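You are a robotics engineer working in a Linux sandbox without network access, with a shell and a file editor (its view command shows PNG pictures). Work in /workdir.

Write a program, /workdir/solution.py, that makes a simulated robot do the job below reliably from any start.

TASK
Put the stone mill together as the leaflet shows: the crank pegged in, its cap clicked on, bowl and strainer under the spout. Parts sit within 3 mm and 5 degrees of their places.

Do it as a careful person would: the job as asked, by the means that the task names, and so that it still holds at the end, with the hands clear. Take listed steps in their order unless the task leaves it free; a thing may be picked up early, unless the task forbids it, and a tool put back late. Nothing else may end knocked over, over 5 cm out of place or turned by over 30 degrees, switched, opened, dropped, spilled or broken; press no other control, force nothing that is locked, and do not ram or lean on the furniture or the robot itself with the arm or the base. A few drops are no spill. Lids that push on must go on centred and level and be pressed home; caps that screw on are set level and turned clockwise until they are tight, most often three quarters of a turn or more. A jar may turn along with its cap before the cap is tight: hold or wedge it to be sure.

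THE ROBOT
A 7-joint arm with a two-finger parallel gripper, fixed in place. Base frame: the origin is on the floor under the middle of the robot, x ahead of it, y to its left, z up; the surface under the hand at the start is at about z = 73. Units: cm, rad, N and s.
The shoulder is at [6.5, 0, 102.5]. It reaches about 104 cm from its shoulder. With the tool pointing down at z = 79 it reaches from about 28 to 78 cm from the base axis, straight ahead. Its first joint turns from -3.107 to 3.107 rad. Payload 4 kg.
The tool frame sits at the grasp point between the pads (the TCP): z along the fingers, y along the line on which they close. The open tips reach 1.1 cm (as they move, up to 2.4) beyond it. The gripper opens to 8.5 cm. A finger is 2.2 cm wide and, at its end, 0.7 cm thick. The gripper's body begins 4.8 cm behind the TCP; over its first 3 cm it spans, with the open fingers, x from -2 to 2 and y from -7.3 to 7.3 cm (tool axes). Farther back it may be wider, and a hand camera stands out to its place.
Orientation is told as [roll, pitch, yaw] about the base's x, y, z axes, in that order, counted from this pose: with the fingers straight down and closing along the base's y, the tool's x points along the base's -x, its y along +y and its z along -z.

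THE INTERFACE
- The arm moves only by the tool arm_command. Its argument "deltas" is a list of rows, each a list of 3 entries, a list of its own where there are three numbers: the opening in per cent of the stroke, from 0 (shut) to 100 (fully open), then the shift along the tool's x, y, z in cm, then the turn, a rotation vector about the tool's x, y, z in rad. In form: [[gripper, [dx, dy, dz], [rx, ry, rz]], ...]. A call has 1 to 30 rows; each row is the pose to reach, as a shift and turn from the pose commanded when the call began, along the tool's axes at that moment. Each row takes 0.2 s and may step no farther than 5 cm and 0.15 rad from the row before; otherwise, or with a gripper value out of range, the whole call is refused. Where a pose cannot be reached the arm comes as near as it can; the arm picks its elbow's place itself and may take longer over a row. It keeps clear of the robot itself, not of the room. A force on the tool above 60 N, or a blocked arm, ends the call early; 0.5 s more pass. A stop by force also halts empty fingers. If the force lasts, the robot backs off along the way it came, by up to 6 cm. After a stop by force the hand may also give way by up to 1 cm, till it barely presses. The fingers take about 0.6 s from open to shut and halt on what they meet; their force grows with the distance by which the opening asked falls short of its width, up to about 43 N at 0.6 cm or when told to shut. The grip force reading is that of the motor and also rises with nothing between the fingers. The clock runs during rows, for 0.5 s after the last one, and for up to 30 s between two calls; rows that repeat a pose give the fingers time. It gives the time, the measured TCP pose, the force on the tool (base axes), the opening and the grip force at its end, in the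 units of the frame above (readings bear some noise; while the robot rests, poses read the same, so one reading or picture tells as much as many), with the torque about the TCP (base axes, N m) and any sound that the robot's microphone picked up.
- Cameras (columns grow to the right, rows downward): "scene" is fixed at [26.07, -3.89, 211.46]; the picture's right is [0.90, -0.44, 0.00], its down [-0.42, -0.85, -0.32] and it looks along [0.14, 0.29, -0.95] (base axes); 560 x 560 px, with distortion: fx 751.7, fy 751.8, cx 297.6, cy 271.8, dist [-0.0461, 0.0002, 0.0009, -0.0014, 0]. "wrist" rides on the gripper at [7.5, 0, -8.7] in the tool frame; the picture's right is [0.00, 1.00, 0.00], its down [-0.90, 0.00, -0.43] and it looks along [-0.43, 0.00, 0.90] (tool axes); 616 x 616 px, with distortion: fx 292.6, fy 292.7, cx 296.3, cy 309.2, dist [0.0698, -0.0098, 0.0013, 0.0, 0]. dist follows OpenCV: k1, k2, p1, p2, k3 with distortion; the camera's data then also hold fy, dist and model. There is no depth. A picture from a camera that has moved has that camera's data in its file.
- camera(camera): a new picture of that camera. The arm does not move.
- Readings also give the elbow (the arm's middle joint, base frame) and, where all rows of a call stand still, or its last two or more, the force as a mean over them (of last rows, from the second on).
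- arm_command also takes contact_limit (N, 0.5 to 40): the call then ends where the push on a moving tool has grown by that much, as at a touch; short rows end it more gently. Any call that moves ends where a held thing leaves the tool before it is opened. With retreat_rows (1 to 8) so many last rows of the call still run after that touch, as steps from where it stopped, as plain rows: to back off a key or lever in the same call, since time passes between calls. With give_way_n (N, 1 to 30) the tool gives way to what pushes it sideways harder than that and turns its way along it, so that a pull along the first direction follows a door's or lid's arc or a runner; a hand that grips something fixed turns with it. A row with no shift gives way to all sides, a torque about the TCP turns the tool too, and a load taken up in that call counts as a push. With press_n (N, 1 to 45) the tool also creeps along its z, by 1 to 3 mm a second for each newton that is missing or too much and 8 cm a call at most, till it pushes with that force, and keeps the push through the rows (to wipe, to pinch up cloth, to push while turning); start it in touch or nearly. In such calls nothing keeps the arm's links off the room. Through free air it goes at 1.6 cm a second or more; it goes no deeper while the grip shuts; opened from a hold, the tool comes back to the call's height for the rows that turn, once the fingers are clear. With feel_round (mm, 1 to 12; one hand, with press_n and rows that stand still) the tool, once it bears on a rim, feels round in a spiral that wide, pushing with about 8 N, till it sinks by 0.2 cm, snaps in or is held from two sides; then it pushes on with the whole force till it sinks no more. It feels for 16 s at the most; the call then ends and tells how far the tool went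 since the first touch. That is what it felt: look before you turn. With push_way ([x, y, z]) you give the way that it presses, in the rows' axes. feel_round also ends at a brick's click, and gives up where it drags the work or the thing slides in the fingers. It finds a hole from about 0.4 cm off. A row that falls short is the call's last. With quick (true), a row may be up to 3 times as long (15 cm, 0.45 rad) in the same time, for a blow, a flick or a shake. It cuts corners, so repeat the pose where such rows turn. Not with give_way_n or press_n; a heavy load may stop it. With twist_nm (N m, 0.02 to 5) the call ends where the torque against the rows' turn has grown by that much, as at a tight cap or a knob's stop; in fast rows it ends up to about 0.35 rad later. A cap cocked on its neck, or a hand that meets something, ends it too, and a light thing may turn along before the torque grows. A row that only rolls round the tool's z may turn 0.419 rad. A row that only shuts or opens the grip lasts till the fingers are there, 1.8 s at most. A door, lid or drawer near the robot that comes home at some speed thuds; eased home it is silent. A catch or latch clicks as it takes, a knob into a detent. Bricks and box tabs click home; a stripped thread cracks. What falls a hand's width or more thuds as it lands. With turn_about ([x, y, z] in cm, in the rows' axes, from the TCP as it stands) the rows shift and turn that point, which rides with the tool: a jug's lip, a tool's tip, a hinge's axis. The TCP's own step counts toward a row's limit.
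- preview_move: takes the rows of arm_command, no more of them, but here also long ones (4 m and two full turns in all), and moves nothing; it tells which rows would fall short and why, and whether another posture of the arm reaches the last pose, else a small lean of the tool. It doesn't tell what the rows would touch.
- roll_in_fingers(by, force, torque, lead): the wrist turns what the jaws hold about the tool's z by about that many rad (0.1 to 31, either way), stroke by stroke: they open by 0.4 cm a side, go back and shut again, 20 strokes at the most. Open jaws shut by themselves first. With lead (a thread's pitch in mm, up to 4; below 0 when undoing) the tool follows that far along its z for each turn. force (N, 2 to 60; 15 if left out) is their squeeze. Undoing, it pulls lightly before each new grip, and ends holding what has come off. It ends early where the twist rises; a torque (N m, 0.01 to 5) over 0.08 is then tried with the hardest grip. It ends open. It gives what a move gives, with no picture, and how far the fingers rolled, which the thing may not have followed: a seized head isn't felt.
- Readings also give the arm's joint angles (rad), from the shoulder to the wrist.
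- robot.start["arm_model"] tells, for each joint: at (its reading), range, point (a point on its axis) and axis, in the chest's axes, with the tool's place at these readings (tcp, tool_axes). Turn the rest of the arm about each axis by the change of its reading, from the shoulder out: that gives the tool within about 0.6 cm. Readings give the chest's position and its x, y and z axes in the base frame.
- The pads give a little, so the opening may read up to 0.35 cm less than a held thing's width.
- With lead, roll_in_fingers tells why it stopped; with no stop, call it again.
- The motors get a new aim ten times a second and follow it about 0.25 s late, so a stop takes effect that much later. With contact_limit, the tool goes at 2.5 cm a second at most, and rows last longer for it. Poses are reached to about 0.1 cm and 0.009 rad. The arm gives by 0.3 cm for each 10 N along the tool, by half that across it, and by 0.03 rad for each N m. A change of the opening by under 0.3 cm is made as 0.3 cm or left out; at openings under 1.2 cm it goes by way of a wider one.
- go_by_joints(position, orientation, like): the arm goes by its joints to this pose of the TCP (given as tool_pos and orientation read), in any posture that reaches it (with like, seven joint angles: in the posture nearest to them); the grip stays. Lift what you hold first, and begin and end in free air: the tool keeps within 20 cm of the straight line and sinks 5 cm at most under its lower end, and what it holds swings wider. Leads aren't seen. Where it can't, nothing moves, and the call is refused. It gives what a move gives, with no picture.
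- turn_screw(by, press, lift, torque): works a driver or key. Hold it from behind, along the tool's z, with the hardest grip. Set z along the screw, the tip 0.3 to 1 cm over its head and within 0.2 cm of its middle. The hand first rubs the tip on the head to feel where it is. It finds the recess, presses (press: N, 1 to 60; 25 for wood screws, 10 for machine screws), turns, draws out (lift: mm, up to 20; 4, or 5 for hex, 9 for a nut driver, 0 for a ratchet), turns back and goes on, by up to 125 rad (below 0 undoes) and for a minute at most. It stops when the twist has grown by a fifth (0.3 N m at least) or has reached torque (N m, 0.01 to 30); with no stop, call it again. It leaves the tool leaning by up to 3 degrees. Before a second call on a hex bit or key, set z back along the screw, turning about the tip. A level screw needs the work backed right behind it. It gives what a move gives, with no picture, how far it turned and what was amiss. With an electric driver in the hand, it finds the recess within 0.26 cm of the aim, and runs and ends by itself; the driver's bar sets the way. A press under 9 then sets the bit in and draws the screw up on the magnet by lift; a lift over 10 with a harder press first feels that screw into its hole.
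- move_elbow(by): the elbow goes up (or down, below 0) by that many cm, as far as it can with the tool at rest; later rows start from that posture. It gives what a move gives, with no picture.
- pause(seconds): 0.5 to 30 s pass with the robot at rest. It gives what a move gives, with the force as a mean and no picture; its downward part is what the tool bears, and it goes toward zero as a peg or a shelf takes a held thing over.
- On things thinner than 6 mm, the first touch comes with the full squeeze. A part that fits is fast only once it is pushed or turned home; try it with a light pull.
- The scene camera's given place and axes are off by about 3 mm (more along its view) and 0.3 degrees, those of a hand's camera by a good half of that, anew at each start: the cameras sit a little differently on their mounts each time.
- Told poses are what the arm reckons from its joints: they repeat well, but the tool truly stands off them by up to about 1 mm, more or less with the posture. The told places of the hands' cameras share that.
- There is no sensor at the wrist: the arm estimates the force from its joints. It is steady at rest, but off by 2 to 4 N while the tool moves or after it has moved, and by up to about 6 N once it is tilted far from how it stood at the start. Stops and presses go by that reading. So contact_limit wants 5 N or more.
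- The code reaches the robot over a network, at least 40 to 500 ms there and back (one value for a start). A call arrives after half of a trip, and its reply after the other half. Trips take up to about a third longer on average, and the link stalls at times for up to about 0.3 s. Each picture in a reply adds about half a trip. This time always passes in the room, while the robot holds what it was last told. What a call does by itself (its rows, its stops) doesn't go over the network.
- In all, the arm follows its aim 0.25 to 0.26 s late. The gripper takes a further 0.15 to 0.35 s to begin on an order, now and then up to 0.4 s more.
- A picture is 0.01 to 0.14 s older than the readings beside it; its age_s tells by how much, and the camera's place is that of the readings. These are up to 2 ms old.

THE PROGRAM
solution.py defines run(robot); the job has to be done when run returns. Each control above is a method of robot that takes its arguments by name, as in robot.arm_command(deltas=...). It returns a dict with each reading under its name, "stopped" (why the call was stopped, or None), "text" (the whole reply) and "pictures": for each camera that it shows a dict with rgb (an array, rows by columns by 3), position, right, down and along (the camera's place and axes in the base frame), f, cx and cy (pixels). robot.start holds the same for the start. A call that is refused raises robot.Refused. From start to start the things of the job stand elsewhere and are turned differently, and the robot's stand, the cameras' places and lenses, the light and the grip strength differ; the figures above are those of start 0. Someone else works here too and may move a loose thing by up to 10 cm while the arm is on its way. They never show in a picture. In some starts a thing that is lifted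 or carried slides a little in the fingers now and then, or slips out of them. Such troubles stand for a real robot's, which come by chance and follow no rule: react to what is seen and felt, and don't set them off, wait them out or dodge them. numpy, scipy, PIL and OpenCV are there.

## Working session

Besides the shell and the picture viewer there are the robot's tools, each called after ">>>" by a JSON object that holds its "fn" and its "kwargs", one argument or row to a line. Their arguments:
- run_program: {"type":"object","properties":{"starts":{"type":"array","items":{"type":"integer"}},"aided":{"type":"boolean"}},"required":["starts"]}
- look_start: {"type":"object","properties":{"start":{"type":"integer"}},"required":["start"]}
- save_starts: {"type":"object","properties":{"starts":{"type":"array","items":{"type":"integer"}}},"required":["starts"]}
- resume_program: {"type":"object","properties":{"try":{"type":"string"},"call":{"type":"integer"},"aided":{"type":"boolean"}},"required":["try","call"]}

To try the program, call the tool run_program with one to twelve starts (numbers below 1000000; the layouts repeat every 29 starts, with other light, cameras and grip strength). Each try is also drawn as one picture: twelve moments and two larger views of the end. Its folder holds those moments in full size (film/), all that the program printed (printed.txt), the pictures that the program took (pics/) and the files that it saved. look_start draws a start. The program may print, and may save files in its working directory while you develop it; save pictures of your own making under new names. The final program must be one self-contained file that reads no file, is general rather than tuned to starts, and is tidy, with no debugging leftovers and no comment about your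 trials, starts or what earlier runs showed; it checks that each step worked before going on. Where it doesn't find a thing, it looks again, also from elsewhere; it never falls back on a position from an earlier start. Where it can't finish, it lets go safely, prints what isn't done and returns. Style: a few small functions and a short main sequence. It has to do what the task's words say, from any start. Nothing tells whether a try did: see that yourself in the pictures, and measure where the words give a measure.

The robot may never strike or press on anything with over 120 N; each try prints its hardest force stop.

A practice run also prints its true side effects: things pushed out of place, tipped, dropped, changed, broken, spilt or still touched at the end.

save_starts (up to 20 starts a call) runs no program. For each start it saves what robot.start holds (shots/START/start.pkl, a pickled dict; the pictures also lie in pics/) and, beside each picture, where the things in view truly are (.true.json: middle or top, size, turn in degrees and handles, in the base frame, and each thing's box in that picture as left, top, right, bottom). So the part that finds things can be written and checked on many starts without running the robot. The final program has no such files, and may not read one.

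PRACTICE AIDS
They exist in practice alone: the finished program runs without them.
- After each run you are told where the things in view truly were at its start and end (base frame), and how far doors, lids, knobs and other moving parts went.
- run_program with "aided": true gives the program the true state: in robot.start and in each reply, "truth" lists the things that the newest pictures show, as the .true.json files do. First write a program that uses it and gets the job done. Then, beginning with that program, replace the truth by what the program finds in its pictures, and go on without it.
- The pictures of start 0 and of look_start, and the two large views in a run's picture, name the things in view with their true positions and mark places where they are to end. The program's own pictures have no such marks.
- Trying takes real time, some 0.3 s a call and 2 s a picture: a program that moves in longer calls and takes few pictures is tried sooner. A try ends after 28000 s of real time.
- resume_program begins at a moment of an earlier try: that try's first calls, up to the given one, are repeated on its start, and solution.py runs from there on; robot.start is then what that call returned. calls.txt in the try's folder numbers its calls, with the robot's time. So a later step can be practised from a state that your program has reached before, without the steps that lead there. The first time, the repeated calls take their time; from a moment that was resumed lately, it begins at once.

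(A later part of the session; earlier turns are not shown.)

```bash
cd /workdir; ls; ls src dev; wc -l src/*.py
```

```text
__pycache__
dev
pics
runs
shots
solution.py
src
start0
dev:
_all.py
aided.py
base0.py
build.sh
cam.py
colours.pkl
crop.py
data.py
dims.py
dims2.py
draw.py
env.py
errs.py
inject.py
lg.sh
lib.py
logged.py
m1.py
m2.py
mont.py
ov.py
ov2.py
pr.sh
snap.py
sub.py
surveyonly.py
t1.py
t10.py
t11.py
t12.py
t13.py
t14.py
t15.py
t2.py
t3.py
t4.py
t5.py
t6.py
t7.py
t8.py
t9.py
truth.py
verdict.py
vis0.py

src:
a_geometry.py
b_things.py
c_vision.py
d_arm.py
e_bench.py
f_plan.py
g_steps.py
  148 src/a_geometry.py
  141 src/b_things.py
  172 src/c_vision.py
  145 src/d_arm.py
  301 src/e_bench.py
  208 src/f_plan.py
  453 src/g_steps.py
 1568 total
```

```bash
cd /workdir; cat src/a_geometry.py src/b_things.py
```

```text
"""Puts the stone mill together in the order of its leaflet. Units: cm, rad, N."""
import re
from collections import Counter, namedtuple
from contextlib import suppress
from functools import cached_property, lru_cache

import cv2
import numpy as np
from scipy import ndimage
from scipy.spatial import KDTree
from scipy.spatial.transform import Rotation

X, Y, UP = np.eye(3)
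TABLE = 73.0


# ---------------------------------------------------------------- geometry

def unit(v):
    return v / (np.linalg.norm(v, axis=-1, keepdims=True) + 1e-12)


def spin(vector):
    return Rotation.from_rotvec(vector).as_matrix()


def turn_of(matrix):
    return Rotation.from_matrix(matrix).as_rotvec()


def heading(angle):
    return np.array([np.cos(angle), np.sin(angle), 0.0])


def wrap(angle):
    return (angle + np.pi) % (2 * np.pi) - np.pi


def around(count):
    return np.arange(count) * 2 * np.pi / count


def spread(points, count):
    """So many of the points, each as far as can be from those before it."""
    chosen = [points[KDTree(points).query(points.mean(0))[1]]]
    while len(chosen) < count:
        chosen.append(points[KDTree(chosen).query(points)[0].argmax()])
    return np.array(chosen)


class Pose:
    """A frame. pose(points) maps points out of it, a * b chains, pose + v shifts."""

    def __init__(self, p=(0, 0, 0), R=np.eye(3)):
        self.p, self.R = np.array(p, float), np.array(R, float)

    def __call__(self, points):
        return np.asarray(points, float) @ self.R.T + self.p

    def __mul__(self, other):
        return Pose(self(other.p), self.R @ other.R)

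    def __add__(self, shift):
        return Pose(self.p + shift, self.R)

    def inv(self):
        return Pose(-self.R.T @ self.p, self.R.T)

    def nudged(self, step):
        return Pose(self.p + step[:3], spin(step[3:]) @ self.R)

    def turned(self, vector, about):
        return Pose(about + spin(vector) @ (self.p - about), spin(vector) @ self.R)

    @property
    def yaw(self):
        return np.arctan2(self.R[1, 0], self.R[0, 0])

    @property
    def tilt(self):
        return np.arccos(np.clip(self.R[2, 2], -1, 1))


def upright(p, yaw=0.0):
    return Pose(p, spin(UP * yaw))


def hand(p, yaw, lean=0.0):
    """Tool pose, fingers down, with the camera side toward yaw and the tips leaning to it."""
    return Pose(p, spin(UP * yaw) @ np.diag([1.0, -1, -1]) @ spin(Y * lean))


FACETS = np.array([heading(a) * np.cos(e) + UP * np.sin(e) for a in around(16)
                   for e in np.radians([-55, -27, 0, 27, 55])] + [UP, -UP])


class Solid:
    """A convex piece: its corner points, and planes that enclose them."""

    def __init__(self, points, colour=None):
        self.points, self.colour = np.array(points, float), colour
        self.bounds = (self.points @ FACETS.T).max(0)
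        self.middle = (self.points.max(0) + self.points.min(0)) / 2
        self.radius = np.linalg.norm(self.points - self.middle, axis=1).max()

    def stretch(self, start, rays, margin=0.0):
        """Where each line start + t * ray enters and leaves the solid, swollen by the margin."""
        slope = rays @ FACETS.T + 1e-9
        meet = (self.bounds + margin - start @ FACETS.T) / slope
        return np.where(slope < 0, meet, -np.inf).max(-1), np.where(slope > 0, meet, np.inf).min(-1)

    def hides(self, eye, points, margin):
        """Which points lie behind the solid as seen from the eye."""
        rays = points - eye
        hidden = np.linalg.norm(np.cross(unit(rays), self.middle - eye), axis=1) < self.radius + margin
        if hidden.any():
            enter, leave = self.stretch(eye, rays[hidden], margin)
            hidden[hidden] = enter.clip(0) < leave.clip(None, 1)
        return hidden

    def filling(self, spacing):
        """A lattice of points that fills the solid."""
        axes = [np.linspace(a, b, int((b - a) / spacing) + 2) for a, b in zip(self.points.min(0), self.points.max(0))]
        points = np.stack(np.meshgrid(*axes), -1).reshape(-1, 3)
        return points[(points @ FACETS.T - self.bounds).max(1) < 0.01]


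def ring(radius, z, x=0.0, y=0.0, count=64):
    a = around(count)
    return np.c_[x + radius * np.cos(a), y + radius * np.sin(a), np.full(count, z)]


def lathe(colour, *profile):
    return Solid(np.vstack([ring(r, z) for r, z in profile]), colour)


def pit(radius, z, x=0.0):
    """The dark mouth of a hole in a top face, or in the bottom face if z is 0."""
    return Solid(np.vstack([ring(radius, z + out if z else -out, x) for out in (0.03, 0.04)]), "dark")


def slab(colour, x0, x1, half, z0, z1, corner=0.15, bevel=0.1):
    levels = ((z0, bevel), (z0 + bevel, 0), (z1 - bevel, 0), (z1, bevel))
    return Solid(np.vstack([ring(corner - cut, z, x, y, 12) for z, cut in levels
                            for x in (x0 + corner, x1 - corner)
                            for y in (corner - half, half - corner)]), colour)


# ---------------------------------------------------------------- the things

Shape = namedtuple("Shape", "solids marks", defaults=[()])

# Each thing stands on z = 0 of its frame. Marks are the rims of holes and steps.
SHAPES = {
    "bed": Shape([slab("wood", -9.5, 20.5, 8.8, 0, 2, 1, 0.15),
                  lathe("grey", (8.05, 7.8), (8.35, 8.1), (8.35, 11), (7.95, 11.4)),
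                  lathe("grey", (4.98, 11), (4.98, 11.8)),
                  slab("grey", 7, 11.6, 1.73, 9, 11.4, 0.3, 0.2)],
                 [ring(4.98, 11.8), ring(1.05, 11.8), ring(2.5, 2, 14.7),
                  slab(None, -9.45, 20.45, 8.75, 1.95, 1.95, 1, 0).points]),
    "block": Shape([slab("wood", -9, 9, 2.5, 0, 2.4, 0.4), pit(1.2, 2.4, 6.4)], [ring(0.45, 2.4, -2.8)]),
    "bush": Shape([lathe("bronze", (0.9, 0), (1, 0.1), (1, 2.1), (0.9, 2.2))],
                  [ring(0.6, 0), ring(0.6, 2.2)]),
    "pin": Shape([lathe("steel", (0.4, 0), (0.5, 0.1), (0.5, 4.3), (0.4, 4.4)),
                  lathe("grey", (0.4, -0.01), (0.4, 0)), lathe("grey", (0.4, 4.4), (0.4, 4.41))]),
    "stone": Shape([lathe("grey", (4.85, 0), (5, 0.15), (5, 5.2), (4.8, 5.4)),
                    pit(1.2, 5.4, 2.7), pit(0.44, 5.4, -3.55), pit(1.2, 0, 2.7), pit(1.1, 0)],
                   [np.array([[-4.9, y, z] for y in (-1.03, 1.03) for z in (2.2, 4.25)])]),
    "crank": Shape([slab("pale", -4.4, 1.77, 1.3, 0, 1.95, 0.25), slab("pale", 1.4, 4.4, 0.97, 0, 1.95)],
                   [ring(0.72, 1.95, -3), ring(0.5, 1.95, 3.17)]),
    "peg": Shape([lathe("red", (0.3, 0), (0.38, 0.08), (0.38, 3.08)),
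                  lathe("red", (0.79, 3.08), (0.79, 4.1), (0.62, 4.28))]),
    "spindle": Shape([lathe("pale", (0.5, 0), (0.6, 0.1), (0.6, 1.8)),
                      lathe("pale", (1, 1.8), (1, 2.25)),
                      lathe("pale", (0.6, 2.25), (0.6, 8), (0.5, 8.1))]),
    "grip": Shape([lathe("red", (1.12, 0), (1.3, 0.18), (1.3, 4.82), (1.12, 5))],
                  [ring(0.79, 0), ring(0.79, 5)]),
    "cap": Shape([lathe("pale", (1.09, 0), (1.09, 1.28), (0.88, 1.5))], [ring(0.65, 0)]),
    "hopper": Shape([lathe("pale", (1.08, 0), (1.08, 1.2)),
                     lathe("pale", (1.48, 1.2), (2.69, 3.6), (2.69, 4.6))], [ring(2.4, 4.6)]),
    "bowl": Shape([lathe("blue", (2.3, 0), (3.95, 2.2), (4.35, 4.2))]),
    "strainer": Shape([lathe("grey", (1.8, 0), (3.5, 2), (3.5, 2.1)),
                       lathe("grey", (4.56, 2.05), (4.56, 2.19)),
                       slab("pale", 4.35, 7.55, 0.8, 2.07, 2.95)], [ring(3.6, 2.19)]),
}
ROUND = ("bush", "pin", "peg", "spindle", "grip", "cap", "hopper", "bowl")
DISHES = ("bowl", "strainer")
REVERSIBLE = ("bush", "pin", "grip", "crank")

# The ways a thing can rest on a flat top, as turns in degrees about its x and y.
RESTS = {"stone": [(0, 0), (180, 0)], "crank": [(0, 0), (90, 0), (0, -90)],
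         "bush": [(0, 0), (0, 90)], "pin": [(0, 0), (0, 90)], "grip": [(0, 0), (0, 90)],
         "peg": [(0, 0), (0, 82), (0, 180)], "spindle": [(0, 0), (0, 94)],
         "cap": [(0, 0), (0, 90), (0, 180)], "hopper": [(0, 0), (0, 25), (0, 66), (0, 88), (0, 180)],
         "bowl": [(0, 0), (0, 180)], "strainer": [(0, 0), (0, 20), (0, 173)]}
HOMES = {"pin": Pose([-7, 0, 0.4]), "spindle": Pose([1.4, 0, 0.6])}

# How the crank hangs in its socket once it is let go.
SAG = Pose(UP * -0.08).turned(-0.02 * Y, np.array([1.77, 0, 1]))

Part = namedtuple("Part", "name parent place depth width tips waist way", defaults=[None, -UP])

# In the leaflet's order. place: in the parent's frame. depth: how far the part goes in, along way.
# width: between the fingers. tips: how high over the part's foot they end. waist: where to hold it to turn it over.
PARTS = [
    Part("bush", "bed", Pose([0, 0, 10.4]), 1.4, 2.0, 1.55, 1.25),
    Part("pin", "bush", Pose(), 2.2, 1.0, 2.6, 2.4),
    Part("stone", "bed", Pose([0, 0, 11.8]), 3.0, 7.2, 3.2),
    Part("crank", "stone", Pose([-6.72, 0, 2.27]) * SAG, 2.7, 2.6, 0.35, 0.97, X),
    Part("peg", "stone", Pose([-3.55, 0, 2.5]), 2.9, 1.58, 3.25, 3.6),
    Part("spindle", "crank", Pose([-3, 0, 0.1]), 1.85, 1.2, 4.4, 4.6),
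    Part("grip", "spindle", Pose([0, 0, 2.28]), 5.85, 2.6, 2.4, 2.5),
    Part("cap", "spindle", Pose([0, 0, 7.35]), 0.8, 2.18, 0.35, 1.1),
    Part("hopper", "stone", Pose([2.7, 0, 4.2]), 1.2, 5.38, 2.9, 4.1),
    Part("bowl", "bed", Pose([14.7, 0, 1.55]), 0.5, 0.4, 2.4),
    Part("strainer", "bowl", Pose([0, 0, 2.2]), 2.1, 1.6, 1.7),
]
PART = {part.name: part for part in PARTS}

# Parts that could leave their places again, each with the later part that hides or locks it.
UNSECURED = {"strainer": None, "bowl": "strainer", "hopper": None, "grip": "cap", "spindle": "grip",
             "peg": None, "crank": "peg", "pin": "stone", "bush": "pin"}

# The stone is held with one finger in its feed hole. The other is across the stone, or here on the near rim.
STONE_BY_RIM = PART["stone"]._replace(width=1.8, tips=3.6)


@lru_cache(None)
def corners(name):
    return np.vstack([solid.points for solid in SHAPES[name].solids])


def middle(name):
    return (corners(name).max(0) + corners(name).min(0)) / 2


@lru_cache(None)
def resting_poses(name):
    """The thing in each way that it can rest on z = 0, with its middle over the origin."""
    poses = [Pose(R=spin(np.radians([*rest, 0]))) for rest in RESTS.get(name, [(0, 0)])]
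    return [pose + -np.r_[pose(middle(name))[:2], pose(corners(name))[:, 2].min()] for pose in poses]


def directions(name, rest, count):
    """The turns about the vertical that make a difference to a thing that rests so."""
    return around(1 if name in ROUND and abs(rest.R[2, 2]) > 0.999 else count)


def equivalents(name, pose, flips=False):
    """The poses in which a thing fills the same space as in this one."""
    poses = [pose, pose * Pose().turned(np.pi * X, middle(name))][:1 + (flips and name in REVERSIBLE)]
    if name not in ROUND:
        return poses
    return [each * upright([0, 0, 0], np.arctan2(each.R[2, 1], each.R[2, 0]) + yaw)
            for each in poses for yaw in around(24)]


def tip_reach(width):
    """How far the finger tips stand beyond the TCP at this opening."""
    return 2.4 - 1.3 * (width / 8.5) ** 2


@lru_cache(None)
def gripper(width):
    """Solids in the tool frame: the two pads, the linkage, the body and the camera."""
    tip = tip_reach(width)
    face = np.vstack([ring(0.49, 0, x, tip - 0.49, 16)[:, :2] for x in (-0.61, 0.61)]
                     + [[[-1.1, tip - 3.75], [1.1, tip - 3.75]]])
    pads = [Solid([[x, side * (width / 2 + y), z] for x, z in face for y in (0, 0.66)])
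            for side in (-1, 1)]
    knuckle = [(0.5, 1.9), (0.85, 1.9), (3.1, 4.9), (3.1, 5.6), (0.5, 5.6)]
    links = [Solid([[x, side * (width / 2 + y), tip - back] for x in (-1.35, 1.35)
                    for y, back in knuckle]) for side in (-1, 1)]
    links += [Solid([[x, side * y, z] for x in (-2, 2) for y, z in
                     ((width / 2 + 0.3, tip - 4), (width / 2 + 3.1, tip - 5), (6.3, -7), (0.6, -7))])
              for side in (-1, 1)]
    return pads + links + [slab(None, -2, 2, 4, -8, -4.8),
                           lathe(None, (4.4, -36), (4.4, -8.5)),
                           slab(None, 4, 10.2, 2, -14, -8.3), slab(None, 4, 8.2, 4.8, -18, -14.5)]


@lru_cache(None)
def gripper_points(width):
    """Points all over the gripper: those of the pads, of the linkage and body, and of the wrist and camera."""
    solids = gripper(width)
    return [np.vstack([np.vstack([spread(solid.points, 12), solid.filling(spacing)]) for solid in group])
            for group, spacing in ((solids[:2], 0.8), (solids[2:7], 1.3), (solids[7:], 2.0))]
```

```bash
cd /workdir; cat src/c_vision.py
```

```text
# ---------------------------------------------------------------- measuring in pictures

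# Each material's stretch, and its width, in the plane of log(R/G) and log(B/G) counted from the table's green.
COLOURS = {"table": ((0, -0.04), (0, 0.04), 0.045), "grey": ((0.15, 0.27), (0.22, 0.18), 0.04),
           "blue": ((0.03, 0.42), (-0.25, 0.65), 0.09), "pale": ((0.28, -0.03), (0.45, -0.27), 0.045),
           "wood": ((0.44, 0.03), (0.62, -0.28), 0.04), "bronze": ((0.42, -0.42), (0.5, -1.1), 0.1),
           "red": ((0.62, 0.16), (0.95, -0.05), 0.1)}


class View:
    """A picture of the wrist camera, with the tool's pose and opening as it was taken."""

    def __init__(self, picture, tool, mount, width):
        self.rgb = picture["rgb"].astype(np.float32)
        self.tool, self.eye = tool, tool * mount
        self.focal = np.array([picture["f"], picture["fy"]])
        self.centre = np.array([picture["cx"], picture["cy"]])
        self.dist = np.array(picture["dist"], float)
        self.blinds = [(solid, tool) for solid in gripper(round(width, 1))[:7]]

    @cached_property
    def chances(self):
        """For each material, a picture of the chance that a pixel shows it."""
        light = np.log(cv2.GaussianBlur(self.rgb, (0, 0), 0.7) + 6)
        tint = light[..., ::2] - light[..., 1:2]
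        green = (tint[..., 0] < -0.02) & (tint[..., 1] < -0.12) & (light[..., 1] > 3.5)
        tint -= np.median(tint[green], 0) if green.mean() > 0.01 else (-0.13, -0.28)
        likely = {}
        for name, (start, end, width) in COLOURS.items():
            off, along = tint - np.float32(start), np.float32(end) - np.float32(start)
            off -= (off @ along / (along @ along)).clip(0, 1)[..., None] * along
            likely[name] = (1 + (off ** 2).sum(2) / (6 * width ** 2)) ** -4
        total = sum(likely.values()) + 0.01
        chances = {name: value / total for name, value in likely.items()}
        bright = light.mean(2)
        darker = cv2.resize(cv2.medianBlur((bright[::4, ::4] * 40).astype(np.uint8), 25), bright.shape) / 40 - bright
        chances["dark"] = np.float32((darker - 0.3) / 0.4).clip(0, 1)
        patches = ndimage.label(chances["red"] > 0.5)[0]
        chances["card"] = np.float32((patches > 0) & (np.bincount(patches.ravel())[patches] > 10000))
        if chances["card"].any():
            duller = np.average(light[..., 0], weights=chances["card"]) - light[..., 0]
            chances["red"] *= 1 - chances["card"] * (1.6 - 4 * duller).clip(0, 1)
        chances["steel"] = chances["grey"]
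        return chances

    def flat(self, points):
        local = (points - self.eye.p) @ self.eye.R
        return local[..., :2] / np.maximum(local[..., 2:], 0.1)

    def project(self, points):
        x, y = np.moveaxis(self.flat(points), -1, 0)
        k1, k2, p1, p2 = self.dist[:4]
        r = np.minimum(x * x + y * y, 4)
        gain = 1 + k1 * r + k2 * r * r
        return np.stack([x * gain + 2 * p1 * x * y + p2 * (r + 2 * x * x),
                         y * gain + p1 * (r + 2 * y * y) + 2 * p2 * x * y], -1) * self.focal + self.centre

    def sees(self, points, others=()):
        """Which points are in the picture, and behind neither the gripper nor the others."""
        pixels = self.project(points)
        seen = ((pixels > 4) & (pixels < len(self.rgb) - 5)).all(1)
        for solid, pose in self.blinds + list(others):
            back = pose.inv()
            seen &= ~solid.hides(back(self.eye.p), back(points), 0.02)
        return seen


def sample(image, pixels):
    pixels = pixels.astype(np.float32)
    return cv2.remap(image, pixels[..., 0], pixels[..., 1], cv2.INTER_CUBIC, borderMode=cv2.BORDER_REPLICATE)


def lookup(image, pixels):
    """The image at these pixels, and whether they lie in it."""
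    index = np.rint(pixels).astype(int)
    kept = index.clip(0, len(image) - 1)
    return image[kept[..., 1], kept[..., 0]], (kept == index).all(-1)


def contour(points, flat):
    """Evenly spaced points round the outline of convex points that project to flat, and its outward normals."""
    order = cv2.convexHull(flat.astype(np.float32), returnPoints=False)[:, 0]
    order = np.r_[order, order[0]]
    run = np.r_[0, np.cumsum(np.linalg.norm(np.diff(flat[order], axis=0), axis=1))] + 1e-9
    at = np.linspace(0, run[-1], int(np.clip(run[-1] / 1.5, 16, 300)), endpoint=False)
    before, here, after = (np.column_stack([np.interp((at + d) % run[-1], run, c) for c in np.c_[points, flat][order].T])
                           for d in (-1, 0, 1))
    along = unit((after - before)[:, 3:])
    return here[:, :3], np.c_[along[:, 1], -along[:, 0]]


def outline(view, shape, pose, others=()):
    """The points of a thing's edges that the view shows, their normals and the colour within them."""
    found, eye = [], pose.inv()(view.eye.p)
    for piece in list(shape.solids) + list(shape.marks):
        solid = isinstance(piece, Solid)
        points = piece.points if solid else piece
        points, normals = contour(points, view.flat(pose(points)) * view.focal)
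        nearer = points + 0.15 * unit(eye - points)
        keep = view.sees(pose(nearer), others)
        for own in shape.solids:
            if own is not piece:
                keep &= ~own.hides(eye, nearer, 0.0)
                if solid and own.colour == piece.colour:
                    keep &= ~own.hides(eye, points + 3 * unit(points - eye), 0.03)
        found.append((points[keep], normals[keep], np.full(keep.sum(), piece.colour if solid else None, object)))
    return [np.concatenate(column) for column in zip(*found)]


def nearest_edges(view, pixels, normals, colours, reach):
    """Offset along each normal to the likeliest edge, best one where the colour ends, and that edge's strength."""
    steps = np.arange(-reach - 1.5, reach + 1.6, 0.5)
    lines = pixels[:, None] + steps[:, None] * normals[:, None]
    strips = ndimage.gaussian_filter1d(sample(view.rgb, lines), 1.5, axis=0)
    own = np.zeros(lines.shape[:2])
    for colour in set(colours) - {None}:
        own[colours == colour] = sample(view.chances[colour], lines[colours == colour])
    ending = -7.5 * ndimage.gaussian_filter1d(own, 3, axis=1, order=1, mode="nearest")
    slope = 2 * ndimage.gaussian_filter1d(strips, 1.2, axis=1, order=1)
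    grey = slope.mean(2, keepdims=True)
    edge = np.sqrt(grey[..., 0] ** 2 + 4 * ((slope - grey) ** 2).sum(2))
    if reach > 8:
        edge = 10 * ending.clip(0)
    peaks = edge * (edge == ndimage.maximum_filter1d(edge, 3, axis=1))
    peaks[:, :2] = peaks[:, -2:] = 0
    appeal = np.sqrt(peaks) * (1 + 2 * ending.clip(-0.25, 1)) * np.exp(-0.5 * (steps / reach) ** 2)
    best = appeal.argmax(1).clip(1, len(steps) - 2)
    rows = np.arange(len(best))
    a, b, c = (edge[rows, best + d] for d in (-1, 0, 1))
    return steps[best] + 0.25 * np.clip((a - c) / (a - 2 * b + c - 1e-6), -1, 1), peaks[rows, best]


def fit(views, shape, pose, slack, others=(), reaches=(8, 5, 3, 2, 2)):
    """Lays a thing's outline onto the pictures' edges.

    The rows of slack are the shifts and turns that the pose is likely to be off by.
    Returns the pose and the share of the outline that has an edge under it.
    """
    slack = np.diag(slack) if np.ndim(slack) == 1 else np.array(slack)
    amounts = np.zeros(len(slack))
    for reach in reaches:
        now, rows = pose.nudged(amounts @ slack), []
        for view in views:
            points, normals, colours = outline(view, shape, now, others)
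            if len(points) >= 8:
                pixels = view.project(now(points))
                moves = [((view.project(now.nudged(s * 1e-3)(points)) - pixels) * normals).sum(1) * 1e3
                         for s in slack]
                rows.append(np.column_stack(moves + list(nearest_edges(view, pixels, normals, colours, reach))))
        if not rows:
            return pose, 0.0
        rows = np.vstack(rows)
        moves, offsets, trust = rows[:, :-2], rows[:, -2], np.minimum(rows[:, -1] / 6, 1) ** 2
        step = np.zeros(len(slack))
        for scale in reach / np.arange(1, 5):
            weighted = moves.T * trust / (1 + ((offsets - moves @ step) / scale) ** 2) ** 2 / 4
            step = np.linalg.solve(weighted @ moves + np.eye(len(slack)), weighted @ offsets - amounts)
        amounts += step
    return pose.nudged(amounts @ slack), float(np.mean((trust > 0.3) & (abs(offsets - moves @ step) < 1)))


def calibrate(pictures, mount, width):
    """The wrist camera's true place on the tool, from where it shows the open finger pads."""
    views = [View(picture, Pose(), mount, width) for picture in pictures]
    for view in views:
        view.blinds = [(Solid([[x, side * (width / 2 + y), z] for x in (-wide, wide) for y in (near, 2) for z in span]),
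                        Pose()) for side in (-1, 1)
                       for wide, near, span in ((1.2, 0.6, (0.1, -3)), (1.3, -0.1, (-2.4, -4)))]
    pose, _ = fit(views, Shape(gripper(width)[:2]), Pose(), [0.3, 0.3, 0.4, 0.003, 0.003, 0.003])
    return pose.inv() * mount
```

```bash
cd /workdir; cat src/d_arm.py src/e_bench.py
```

```text
# ---------------------------------------------------------------- the arm

SHOULDER = np.array([6.0, 0.0, 102.5])
UPPER_ARM, FOREARM, HAND = 42.08, 31.43, 31.0
LONGEST_SPAN = 72.9
TOOL_AT_ZERO = np.diag([-1.0, 1, -1])
OPEN = 8.5
MAST_AZIMUTH = 1.15  # Farther left than this, an upright upper arm would meet the head of the robot's mast.


class Trouble(Exception):
    """A step did not go as it should."""


class Failure(Exception):
    """The job cannot be finished."""


def span_to(tool):
    return np.linalg.norm(tool(-HAND * UP) - SHOULDER)


def posture(tool):
    """Joint angles that reach this pose with the elbow up, or None."""
    wrist, span = tool(-HAND * UP) - SHOULDER, span_to(tool)
    if not 26 < span < LONGEST_SPAN:
        return None
    base = np.arctan2(wrist[1], wrist[0])
    elbow = np.arccos((span ** 2 - UPPER_ARM ** 2 - FOREARM ** 2) / (2 * UPPER_ARM * FOREARM))
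    lift = np.arccos(wrist[2] / span) - np.arctan2(FOREARM * np.sin(elbow), UPPER_ARM + FOREARM * np.cos(elbow))
    R = (spin(UP * base) @ spin(Y * (lift + elbow))).T @ tool.R
    roll, bend, twist = np.arctan2(R[1, 2], R[0, 2]), np.arccos(R[2, 2]), np.arctan2(R[2, 1], R[2, 0])
    if bend > 1.95 or abs(roll) > 2.0 or abs(twist) > 2.85 or base > MAST_AZIMUTH + 0.05 and -0.05 < lift < 0.42:
        return None
    return [base, lift, 0.0, elbow, -roll, bend, twist]


def within_reach(tool):
    """The same TCP, with the wrist leaned toward the shoulder as far as that needs."""
    across = unit(np.cross(tool.p - SHOULDER, UP))
    for _ in range(200):
        if span_to(tool) < LONGEST_SPAN:
            break
        tool = tool.turned(across * 0.004, tool.p)
    return tool


def to_polar(tool):
    """Radius, azimuth, height, lean (two numbers) and twist of the tool about the arm's base."""
    x, y, _ = tool.p - SHOULDER
    azimuth = np.arctan2(y, x)
    R = spin(-UP * azimuth) @ tool.R
    lean = unit(np.cross(-UP, R[:, 2])) * np.arccos(np.clip(-R[2, 2], -1, 1))
    return np.array([np.hypot(x, y), azimuth, tool.p[2], lean[0], lean[1], Pose(R=spin(-lean) @ R).yaw])


def from_polar(radius, azimuth, z, lean_x, lean_y, twist):
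    R = spin(UP * azimuth) @ spin([lean_x, lean_y, 0]) @ hand([0, 0, 0], twist).R
    return Pose(SHOULDER * X + radius * heading(azimuth) + UP * z, R)


def between(start, goal, stride):
    """Poses on the straight way from start to goal, the goal included."""
    step = np.r_[goal.p - start.p, turn_of(goal.R @ start.R.T)]
    count = int(max(np.linalg.norm(step[:3]) / stride, np.linalg.norm(step[3:]) / 0.11)) + 1
    return [start.nudged(step * k / count) for k in range(1, count + 1)]


def eye_of(picture):
    axes = np.array([picture["right"], picture["down"], picture["along"]]).T
    return Pose(picture["position"], spin(turn_of(axes)))


class Arm:
    """Moves the tool to poses in the base frame.

    held: the pose of the part in the fingers, if there is one. clicked: whether something was heard to snap home.
    """

    def __init__(self, robot):
        self.robot, self.opening, self.held, self.clicked = robot, OPEN, None, False
        self.note(robot.start)
        self.mount = self.told_mount = self.pose.inv() * eye_of(robot.start["pictures"]["wrist"])

    def listen(self, reply):
        self.clicked |= bool(re.search("heard.*(snap|click)", reply["text"]))

    def note(self, reply):
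        self.pose = Pose(reply["tool_pos"], Rotation.from_euler("xyz", reply["orientation"]).as_matrix() @ TOOL_AT_ZERO)
        self.width, self.reply = reply["grip_width"], reply
        self.listen(reply)
        if self.held and "left the tool" in str(reply["stopped"]):
            self.held = None
            raise Trouble("it slipped out of the fingers")

    def send(self, poses, **options):
        rows = [[float(self.opening / OPEN * 100), step.p.tolist(), turn_of(step.R).tolist()]
                for step in (self.pose.inv() * pose for pose in poses)]
        self.note(self.robot.arm_command(deltas=rows, **options))

    def follow(self, poses, **options):
        """Runs through the poses and tells whether the arm got to the last one."""
        while poses:
            rows = between(self.pose, poses[0], 4.5) + poses[1:]
            rows, poses = rows[:29], rows[29:]
            self.send(rows + rows[-1:], **options)
            if self.reply["stopped"] or np.linalg.norm(self.pose.p - rows[-1].p) > 1.5:
                return False
        return True

    def line(self, goal, stride=2.0, **options):
        return self.follow(between(self.pose, goal, stride), **options)

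    def press(self, way, force, poses=()):
        self.send([*poses] + [self.pose] * 8, press_n=force, push_way=(way @ self.pose.R).tolist())

    def raise_elbow(self):
        """Brings the elbow back up if it has drifted aside."""
        if abs(wrap(self.reply["joint angles"][2])) > 0.6:
            with suppress(self.robot.Refused):
                self.note(self.robot.move_elbow(by=10))

    def swing(self, goal):
        """Goes to a pose in free air by the joints, with the elbow up."""
        angles = Rotation.from_matrix(goal.R @ TOOL_AT_ZERO).as_euler("xyz")
        self.note(self.robot.go_by_joints(position=goal.p.tolist(), orientation=angles.tolist(),
                                          like=[float(a) for a in posture(goal)]))

    def grip(self, opening):
        self.opening = min(opening, OPEN)
        if opening:
            self.held = None
        self.send([self.pose] * 2)

    def picture(self):
        reply = self.robot.camera(camera="wrist")
        self.listen(reply)
        picture = reply["pictures"]["wrist"]
        self.pose = eye_of(picture) * self.told_mount.inv()
        return picture

    def look(self):
        return View(self.picture(), self.pose, self.mount, self.width)


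# ---------------------------------------------------------------- what stands where

CELL, CORNER, CELLS = 0.25, np.array([-50.0, -80.0]), 720
MARGINS = (0.25, 0.75, 2.0)
LEDGE_HEIGHT, LEDGE_WIDTH = TABLE + 33, 8.0


def map_at(grid, points):
    cells = ((points[..., :2] - CORNER) / CELL).astype(int).clip(0, CELLS - 1)
    return grid[cells[..., 0], cells[..., 1]]


class Relief:
    """A height map of things, and copies in which they are widened by each of the MARGINS."""

    def __init__(self, ground, solids):
        self.heights = ground.copy()
        for solid, pose in solids:
            cells = ((pose(solid.points)[:, :2] - CORNER) / CELL).astype(int).clip(0, CELLS - 1)
            (i0, j0), (i1, j1) = cells.min(0), cells.max(0) + 1
            feet = np.dstack([*((np.mgrid[i0:i1, j0:j1] + 0.5) * CELL + CORNER[:, None, None]),
                              np.zeros((i1 - i0, j1 - j0))])
            enter, leave = solid.stretch(pose.inv()(feet), pose.R[2])
            patch = self.heights[i0:i1, j0:j1]
            np.maximum(patch, np.where(enter < leave, leave, TABLE), out=patch)
        self.widened = [cv2.dilate(self.heights, cv2.getStructuringElement(
            cv2.MORPH_ELLIPSE, (int(2 * margin / CELL) + 1,) * 2)) for margin in MARGINS]

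    def sunk(self, points, margin):
        """How deep the deepest of these points is in the widened things."""
        return (map_at(self.widened[MARGINS.index(margin)], points) - points[..., 2]).max(-1)


class Bench:
    """The table and the poses of the things, as last seen. site: the bed's pose, as seen from several sides."""

    def __init__(self):
        self.poses, self.mounted, self.lost = {}, {"bed"}, set()
        self.site, self.table, self.half_length, self.azimuth = Pose(), Pose(), np.inf, 0.0
        self.ground = np.full((CELLS, CELLS), TABLE, np.float32)

    def solids(self, without=None):
        return [(solid, pose) for name, pose in self.poses.items() if name != without
                for solid in SHAPES[name].solids]

    def relief(self, without=None):
        return Relief(self.ground, self.solids(without))

    def inboard(self, points):
        """How far points are from the table's ends, where walls and ledges may be."""
        return self.half_length - abs(self.table.inv()(points)[..., 1])

    def depth(self, points):
        """How far points are from the table's front edge and ends."""
        return np.minimum(self.inboard(points), self.table.inv()(points)[..., 0])

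    def fouls_wall(self, points):
        return (self.inboard(points) < np.where(points[..., 2] > LEDGE_HEIGHT, LEDGE_WIDTH, 1.5)).any()

    def to_do(self):
        return [part for part in PARTS if part.name not in self.mounted]

    def place_of(self, part):
        place = self.poses[part.parent] * part.place
        return upright(place.p, self.poses["bed"].yaw) if part.name == "strainer" else place

    def move(self, name, pose):
        """Notes a thing's new pose; what is mounted on it goes along."""
        for part in PARTS:
            if part.parent == name and part.name in self.mounted:
                self.move(part.name, pose * self.poses[name].inv() * self.poses[part.name])
        self.poses[name] = Pose(pose.p, spin(turn_of(pose.R)))


def table_grid(spacing, centre=SHOULDER, radius=105):
    steps = np.arange(-radius, radius, spacing)
    offsets = np.stack(np.meshgrid(steps, steps), -1).reshape(-1, 2)
    offsets = offsets[np.linalg.norm(offsets, axis=1) < radius]
    return np.c_[centre[:2] + offsets, np.full(len(offsets), TABLE)]


def find_table(views):
    """A frame in the middle of the table's front edge, x pointing across it, and half the length seen."""
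    grid, green = table_grid(0.7), False
    for view in views:
        chance, shown = lookup(cv2.erode(view.chances["table"], np.ones((5, 5))), view.project(grid))
        green = green | (shown & (chance > 0.7))
    points = grid[green]
    points = points[KDTree(points).query_ball_point(points, 3, return_length=True) > 20]
    yaw = max(around(720), key=lambda a: ((points - SHOULDER) @ heading(a)).min())
    local = upright([0, 0, 0], -yaw)(points)
    low, high = local.min(0), local.max(0)
    return upright([0, 0, 0], yaw) * Pose([low[0], (low[1] + high[1]) / 2, TABLE]), (high[1] - low[1]) / 2


def map_clutter(bench, views):
    """A height map of whatever else hides the table. It is taken to rise steeply from its near side."""
    cells = np.mgrid[0:160, -200:200].transpose(1, 2, 0) / 2
    points = bench.table(np.dstack([cells, np.zeros(cells.shape[:2])]))
    free = hidden = card = False
    for view in views:
        known = np.zeros(view.rgb.shape[:2], np.uint8)
        for solid, pose in bench.solids() + view.blinds:
            cv2.fillConvexPoly(known, cv2.convexHull(view.project(pose(solid.points)).astype(np.int32)), 1)
        pixels, known = view.project(points), cv2.dilate(known, np.ones((9, 9)))
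        flat, shown = lookup(view.chances["table"] + view.chances["card"], pixels)
        free |= shown & (flat > 0.7)
        card |= shown & (lookup(view.chances["card"], pixels)[0] > 0.5)
        hidden |= shown & (lookup(known, pixels)[0] == 0)
    hidden = ndimage.binary_opening(hidden & ~ndimage.binary_opening(free, iterations=2), iterations=3)
    heights = np.zeros(hidden.shape, np.float32)
    for row in range(1, len(heights)):
        heights[row] = hidden[row] * (ndimage.maximum_filter1d(heights[row - 1], 3) + 1).clip(2, 28)
    cells = np.mgrid[0:CELLS, 0:CELLS].transpose(1, 2, 0) * CELL + CORNER
    index = (bench.table.inv()(np.dstack([cells, np.zeros((CELLS, CELLS))]))[..., :2] * 2 + [0, 200]).T
    return TABLE + ndimage.map_coordinates(np.maximum(heights, np.float32(0.1) * card), index, order=0).T


# ---------------------------------------------------------------- finding things

FOUND, LIKELY, CERTAIN = 0.3, 0.6, 0.85
SAMPLES = 24

Match = namedtuple("Match", "pose score")


@lru_cache(None)
def insides(solid):
    """Points all through a solid, clear of its surface."""
    shrink = max(0.7, 1 - 2 / solid.radius)
    return solid.middle + shrink * (spread(solid.filling(solid.radius / 7), 2 * SAMPLES) - solid.middle)


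@lru_cache(None)
def probes(name, rest):
    """For each colour of a resting thing: points that show it from above, and points just beside those."""
    solids, found = SHAPES[name].solids, []
    sky = rest.inv()(UP * 1e4)
    for colour in dict.fromkeys(solid.colour for solid in solids):
        inner, outer = [], []
        for solid in (s for s in solids if s.colour == colour):
            rim, normals = contour(solid.points, rest(solid.points)[:, :2] * 20)
            outer.append(rim + normals @ rest.R[:2] * (0.5 + 0.05 * solid.radius))
            inner.append(insides(solid))
        inner, outer = np.vstack(inner), np.vstack(outer)
        for solid in solids:
            if solid.colour == colour:
                outer = outer[~solid.hides(sky, outer - 30 * rest.R[2], 0.3)]
            else:
                inner = inner[~solid.hides(sky, inner, 0.0)]
        if len(inner):
            found.append((colour, rest(spread(inner, SAMPLES)), rest(spread(outer, SAMPLES))))
    return found


def unclaimed(view, colour, others):
    """Where the view shows this material outside of the things already known."""
    chance = view.chances[colour].copy()
    for solid, pose in others:
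        if solid.colour == colour:
            pixels = view.project(pose(solid.points)).astype(np.int32)
            cv2.fillConvexPoly(chance, cv2.convexHull(pixels), 0)
    return chance


def share(view, chance, points):
    """The mean chance over each row of points; less if few of them are in the picture."""
    values, shown = lookup(chance, view.project(points))
    return (values * shown).sum(-1) / np.maximum(shown.sum(-1), 0.6 * shown.shape[-1])


def guesses(views, name, rest, spots, others):
    """The poses in which a thing's colours agree best with the pictures, each with the views that show it best."""
    size = np.ptp(corners(name), axis=0).max()
    turns = [upright([0, 0, 0], yaw) for yaw in directions(name, rest, 36 if size > 12.5 else 16)]
    maps = [{colour: unclaimed(view, colour, others) for colour, _, _ in probes(name, rest)} for view in views]
    turned = [(colour, np.array([turn(inner) for turn in turns]), np.array([turn(outer) for turn in turns]))
              for colour, inner, outer in probes(name, rest)]

    def contrast(which, spots, count):
        return np.array([sum(share(view, chance[colour], spots[:, None] + inner[which, :count])
                             - share(view, chance[colour], spots[:, None] + outer[which, :count])
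                             for colour, inner, outer in turned) for view, chance in zip(views, maps)])

    def agreed(scores):
        return np.sort(scores, 0)[-2:].mean(0)

    hearts = spots[:, None] + rest(middle(name)) + ring(size / 12, 0, count=5)
    spots = spots[agreed([share(view, sum(chance.values()), hearts) for view, chance in zip(views, maps)]) > 0.2]
    which, spots = np.repeat(np.arange(len(turns)), len(spots)), np.tile(spots, (len(turns), 1))
    for count, keep in ((6, 3000), (SAMPLES, 200)):
        scores = contrast(which, spots, count)
        best = np.argsort(-agreed(scores))[:keep]
        which, spots, scores = which[best], spots[best], scores[:, best]
    kept = []
    for index, spot, score in zip(which, spots, scores.T):
        pose = turns[index] * rest + spot
        if len(kept) < 4 and all(apart(name, pose, other) > 1 + size / 8 for other, _ in kept):
            kept.append((pose, [views[v] for v in np.argsort(-score)[:3]]))
    return kept


def apart(name, a, b):
    """How far two poses of a thing differ at its ends."""
    ends = corners(name)[::7] * (UP if name in ROUND else 1)
    return np.linalg.norm(a(ends) - b(ends), axis=1).max()


def colour_match(views, name, pose, others):
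    """How well a thing's colours fill its outline and end there, from 0 to 1."""
    shape, within, beyond = SHAPES[name], {}, []
    known = others + [(solid, pose) for solid in shape.solids]
    for view in views:
        points, normals, colours = outline(view, shape, pose, others)
        for solid in (s for s in shape.solids if s.colour != "steel"):
            inner = pose(insides(solid))
            inner = inner[view.sees(inner, others + [(s, pose) for s in shape.solids if s.colour != solid.colour])]
            within.setdefault(solid, []).extend(lookup(view.chances[solid.colour], view.project(inner))[0])
        for colour in set(colours) - {None, "steel"}:
            pixels, outward = view.project(pose(points))[colours == colour], normals[colours == colour]
            within.setdefault("rim", []).extend(lookup(view.chances[colour], pixels - 2 * outward)[0])
            beyond.extend(lookup(unclaimed(view, colour, known), pixels + 3 * outward)[0])
    shares = [np.log(np.mean(values) + 0.02) for values in within.values() if len(values) > 8]
    return float(np.clip(1.3 * np.exp(np.mean(shares)) - np.mean(beyond), 0, 1)) if shares and beyond else 0.0


def loose_slack(name, pose, shift, lift, tilt, yaw):
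    """Slack for a thing that rests somewhere: it may be off, tilted or turned about its middle."""
    arm = pose.p - pose(middle(name))
    return ([np.r_[move, 0, 0, 0] for move in (shift * X, shift * Y, lift * UP)]
            + [np.r_[np.cross(turn, arm), turn] for turn in (tilt * X, tilt * Y, yaw * UP)])


def judge(views, name, pose, others, slack, reaches=(8, 5, 3, 2, 2)):
    """Fits a thing near this pose. Returns the pose and how well edges and colour agree, from 0 to 1."""
    pose, support = fit(views, SHAPES[name], pose, slack, others, reaches)
    return Match(pose, support * colour_match(views, name, pose, others))


def best_of(matches):
    return max(matches, key=lambda match: match.score, default=Match(None, 0.0))


def first_or_best(matches, enough):
    """The first match if it is good enough, which spares working out the others."""
    first = next(matches)
    return first if first.score > enough else best_of([first, *matches])


def lookalikes(name, pose):
    """The pose, and another that is easily taken for it."""
    if name == "crank":
        return [pose, pose * Pose().turned(np.pi * UP, middle(name))]
    if name == "hopper" and 0.05 < pose.tilt < 0.6:
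        return [pose, pose.turned(np.cross(pose.R[:, 2], UP), pose(4.3 * UP))]
    return [pose]


def refit(bench, views, name, pose, shift):
    """Fits a loose thing that is within about this shift of the pose. Little of it in sight counts against it."""
    others, reaches = bench.solids(without=name), (4 + 6 * shift, 3 + 3 * shift, 4, 2, 2)
    tilt = 0.06 if name == "hopper" else 0.1 / np.ptp(corners(name), axis=0).max()
    pose, score = best_of(judge(views, name, each, others, loose_slack(name, each, shift, 0.12, tilt, 0.15), reaches)
                          for each in lookalikes(name, pose))
    inner = pose(np.vstack([insides(solid) for solid in SHAPES[name].solids]))
    return Match(pose, score * min(1, 2.5 * max(view.sees(inner, others).mean() for view in views)))


def detect(bench, views, name, near=SHOULDER, radius=105):
    """The likeliest pose of a loose thing in these views."""
    size, best = np.ptp(corners(name), axis=0), Match(None, 0.0)
    if name in HOMES and "block" in bench.poses:
        best = refit(bench, views, name, bench.poses["block"] * HOMES[name], 0.1)
    if name == "bed" and name in bench.poses:
        best = refit(bench, views, name, bench.poses[name], 0.3)
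    if best.score > (FOUND + LIKELY) / 2:
        return best
    spacing = np.clip(np.sort(size)[1] / 6, 0.3, 2)
    spots = table_grid(spacing, near, radius)
    spots = spots[(bench.depth(spots) > 0) & (map_at(bench.ground, spots) < TABLE + 3)]
    spots[:, 2] = map_at(bench.relief(without=name).heights, spots) if size.max() < 9 else TABLE
    for rest in resting_poses(name):
        if best.score > LIKELY:
            spots = spots[np.linalg.norm(spots - best.pose.p, axis=1) < size.max()]
        found = best_of(refit(bench, shown, name, pose, spacing)
                        for pose, shown in guesses(views, name, rest, spots, bench.solids(without=name)))
        best = found if found.score > best.score + 0.03 else best
        if best.score > CERTAIN:
            break
    return best


def detect_all(bench, views, least):
    """Notes the things that match this well and returns the names of the others. Each that is found helps with the rest."""
    names = ("bed", "block", "strainer", "stone", "bowl", "crank", "hopper", "spindle", "grip", "bush", "cap", "peg", "pin")
    for name in 2 * names:
        if name not in bench.poses and (match := detect(bench, views, name)).score > least:
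            bench.poses[name] = match.pose
    return [name for name in names if name not in bench.poses]
```

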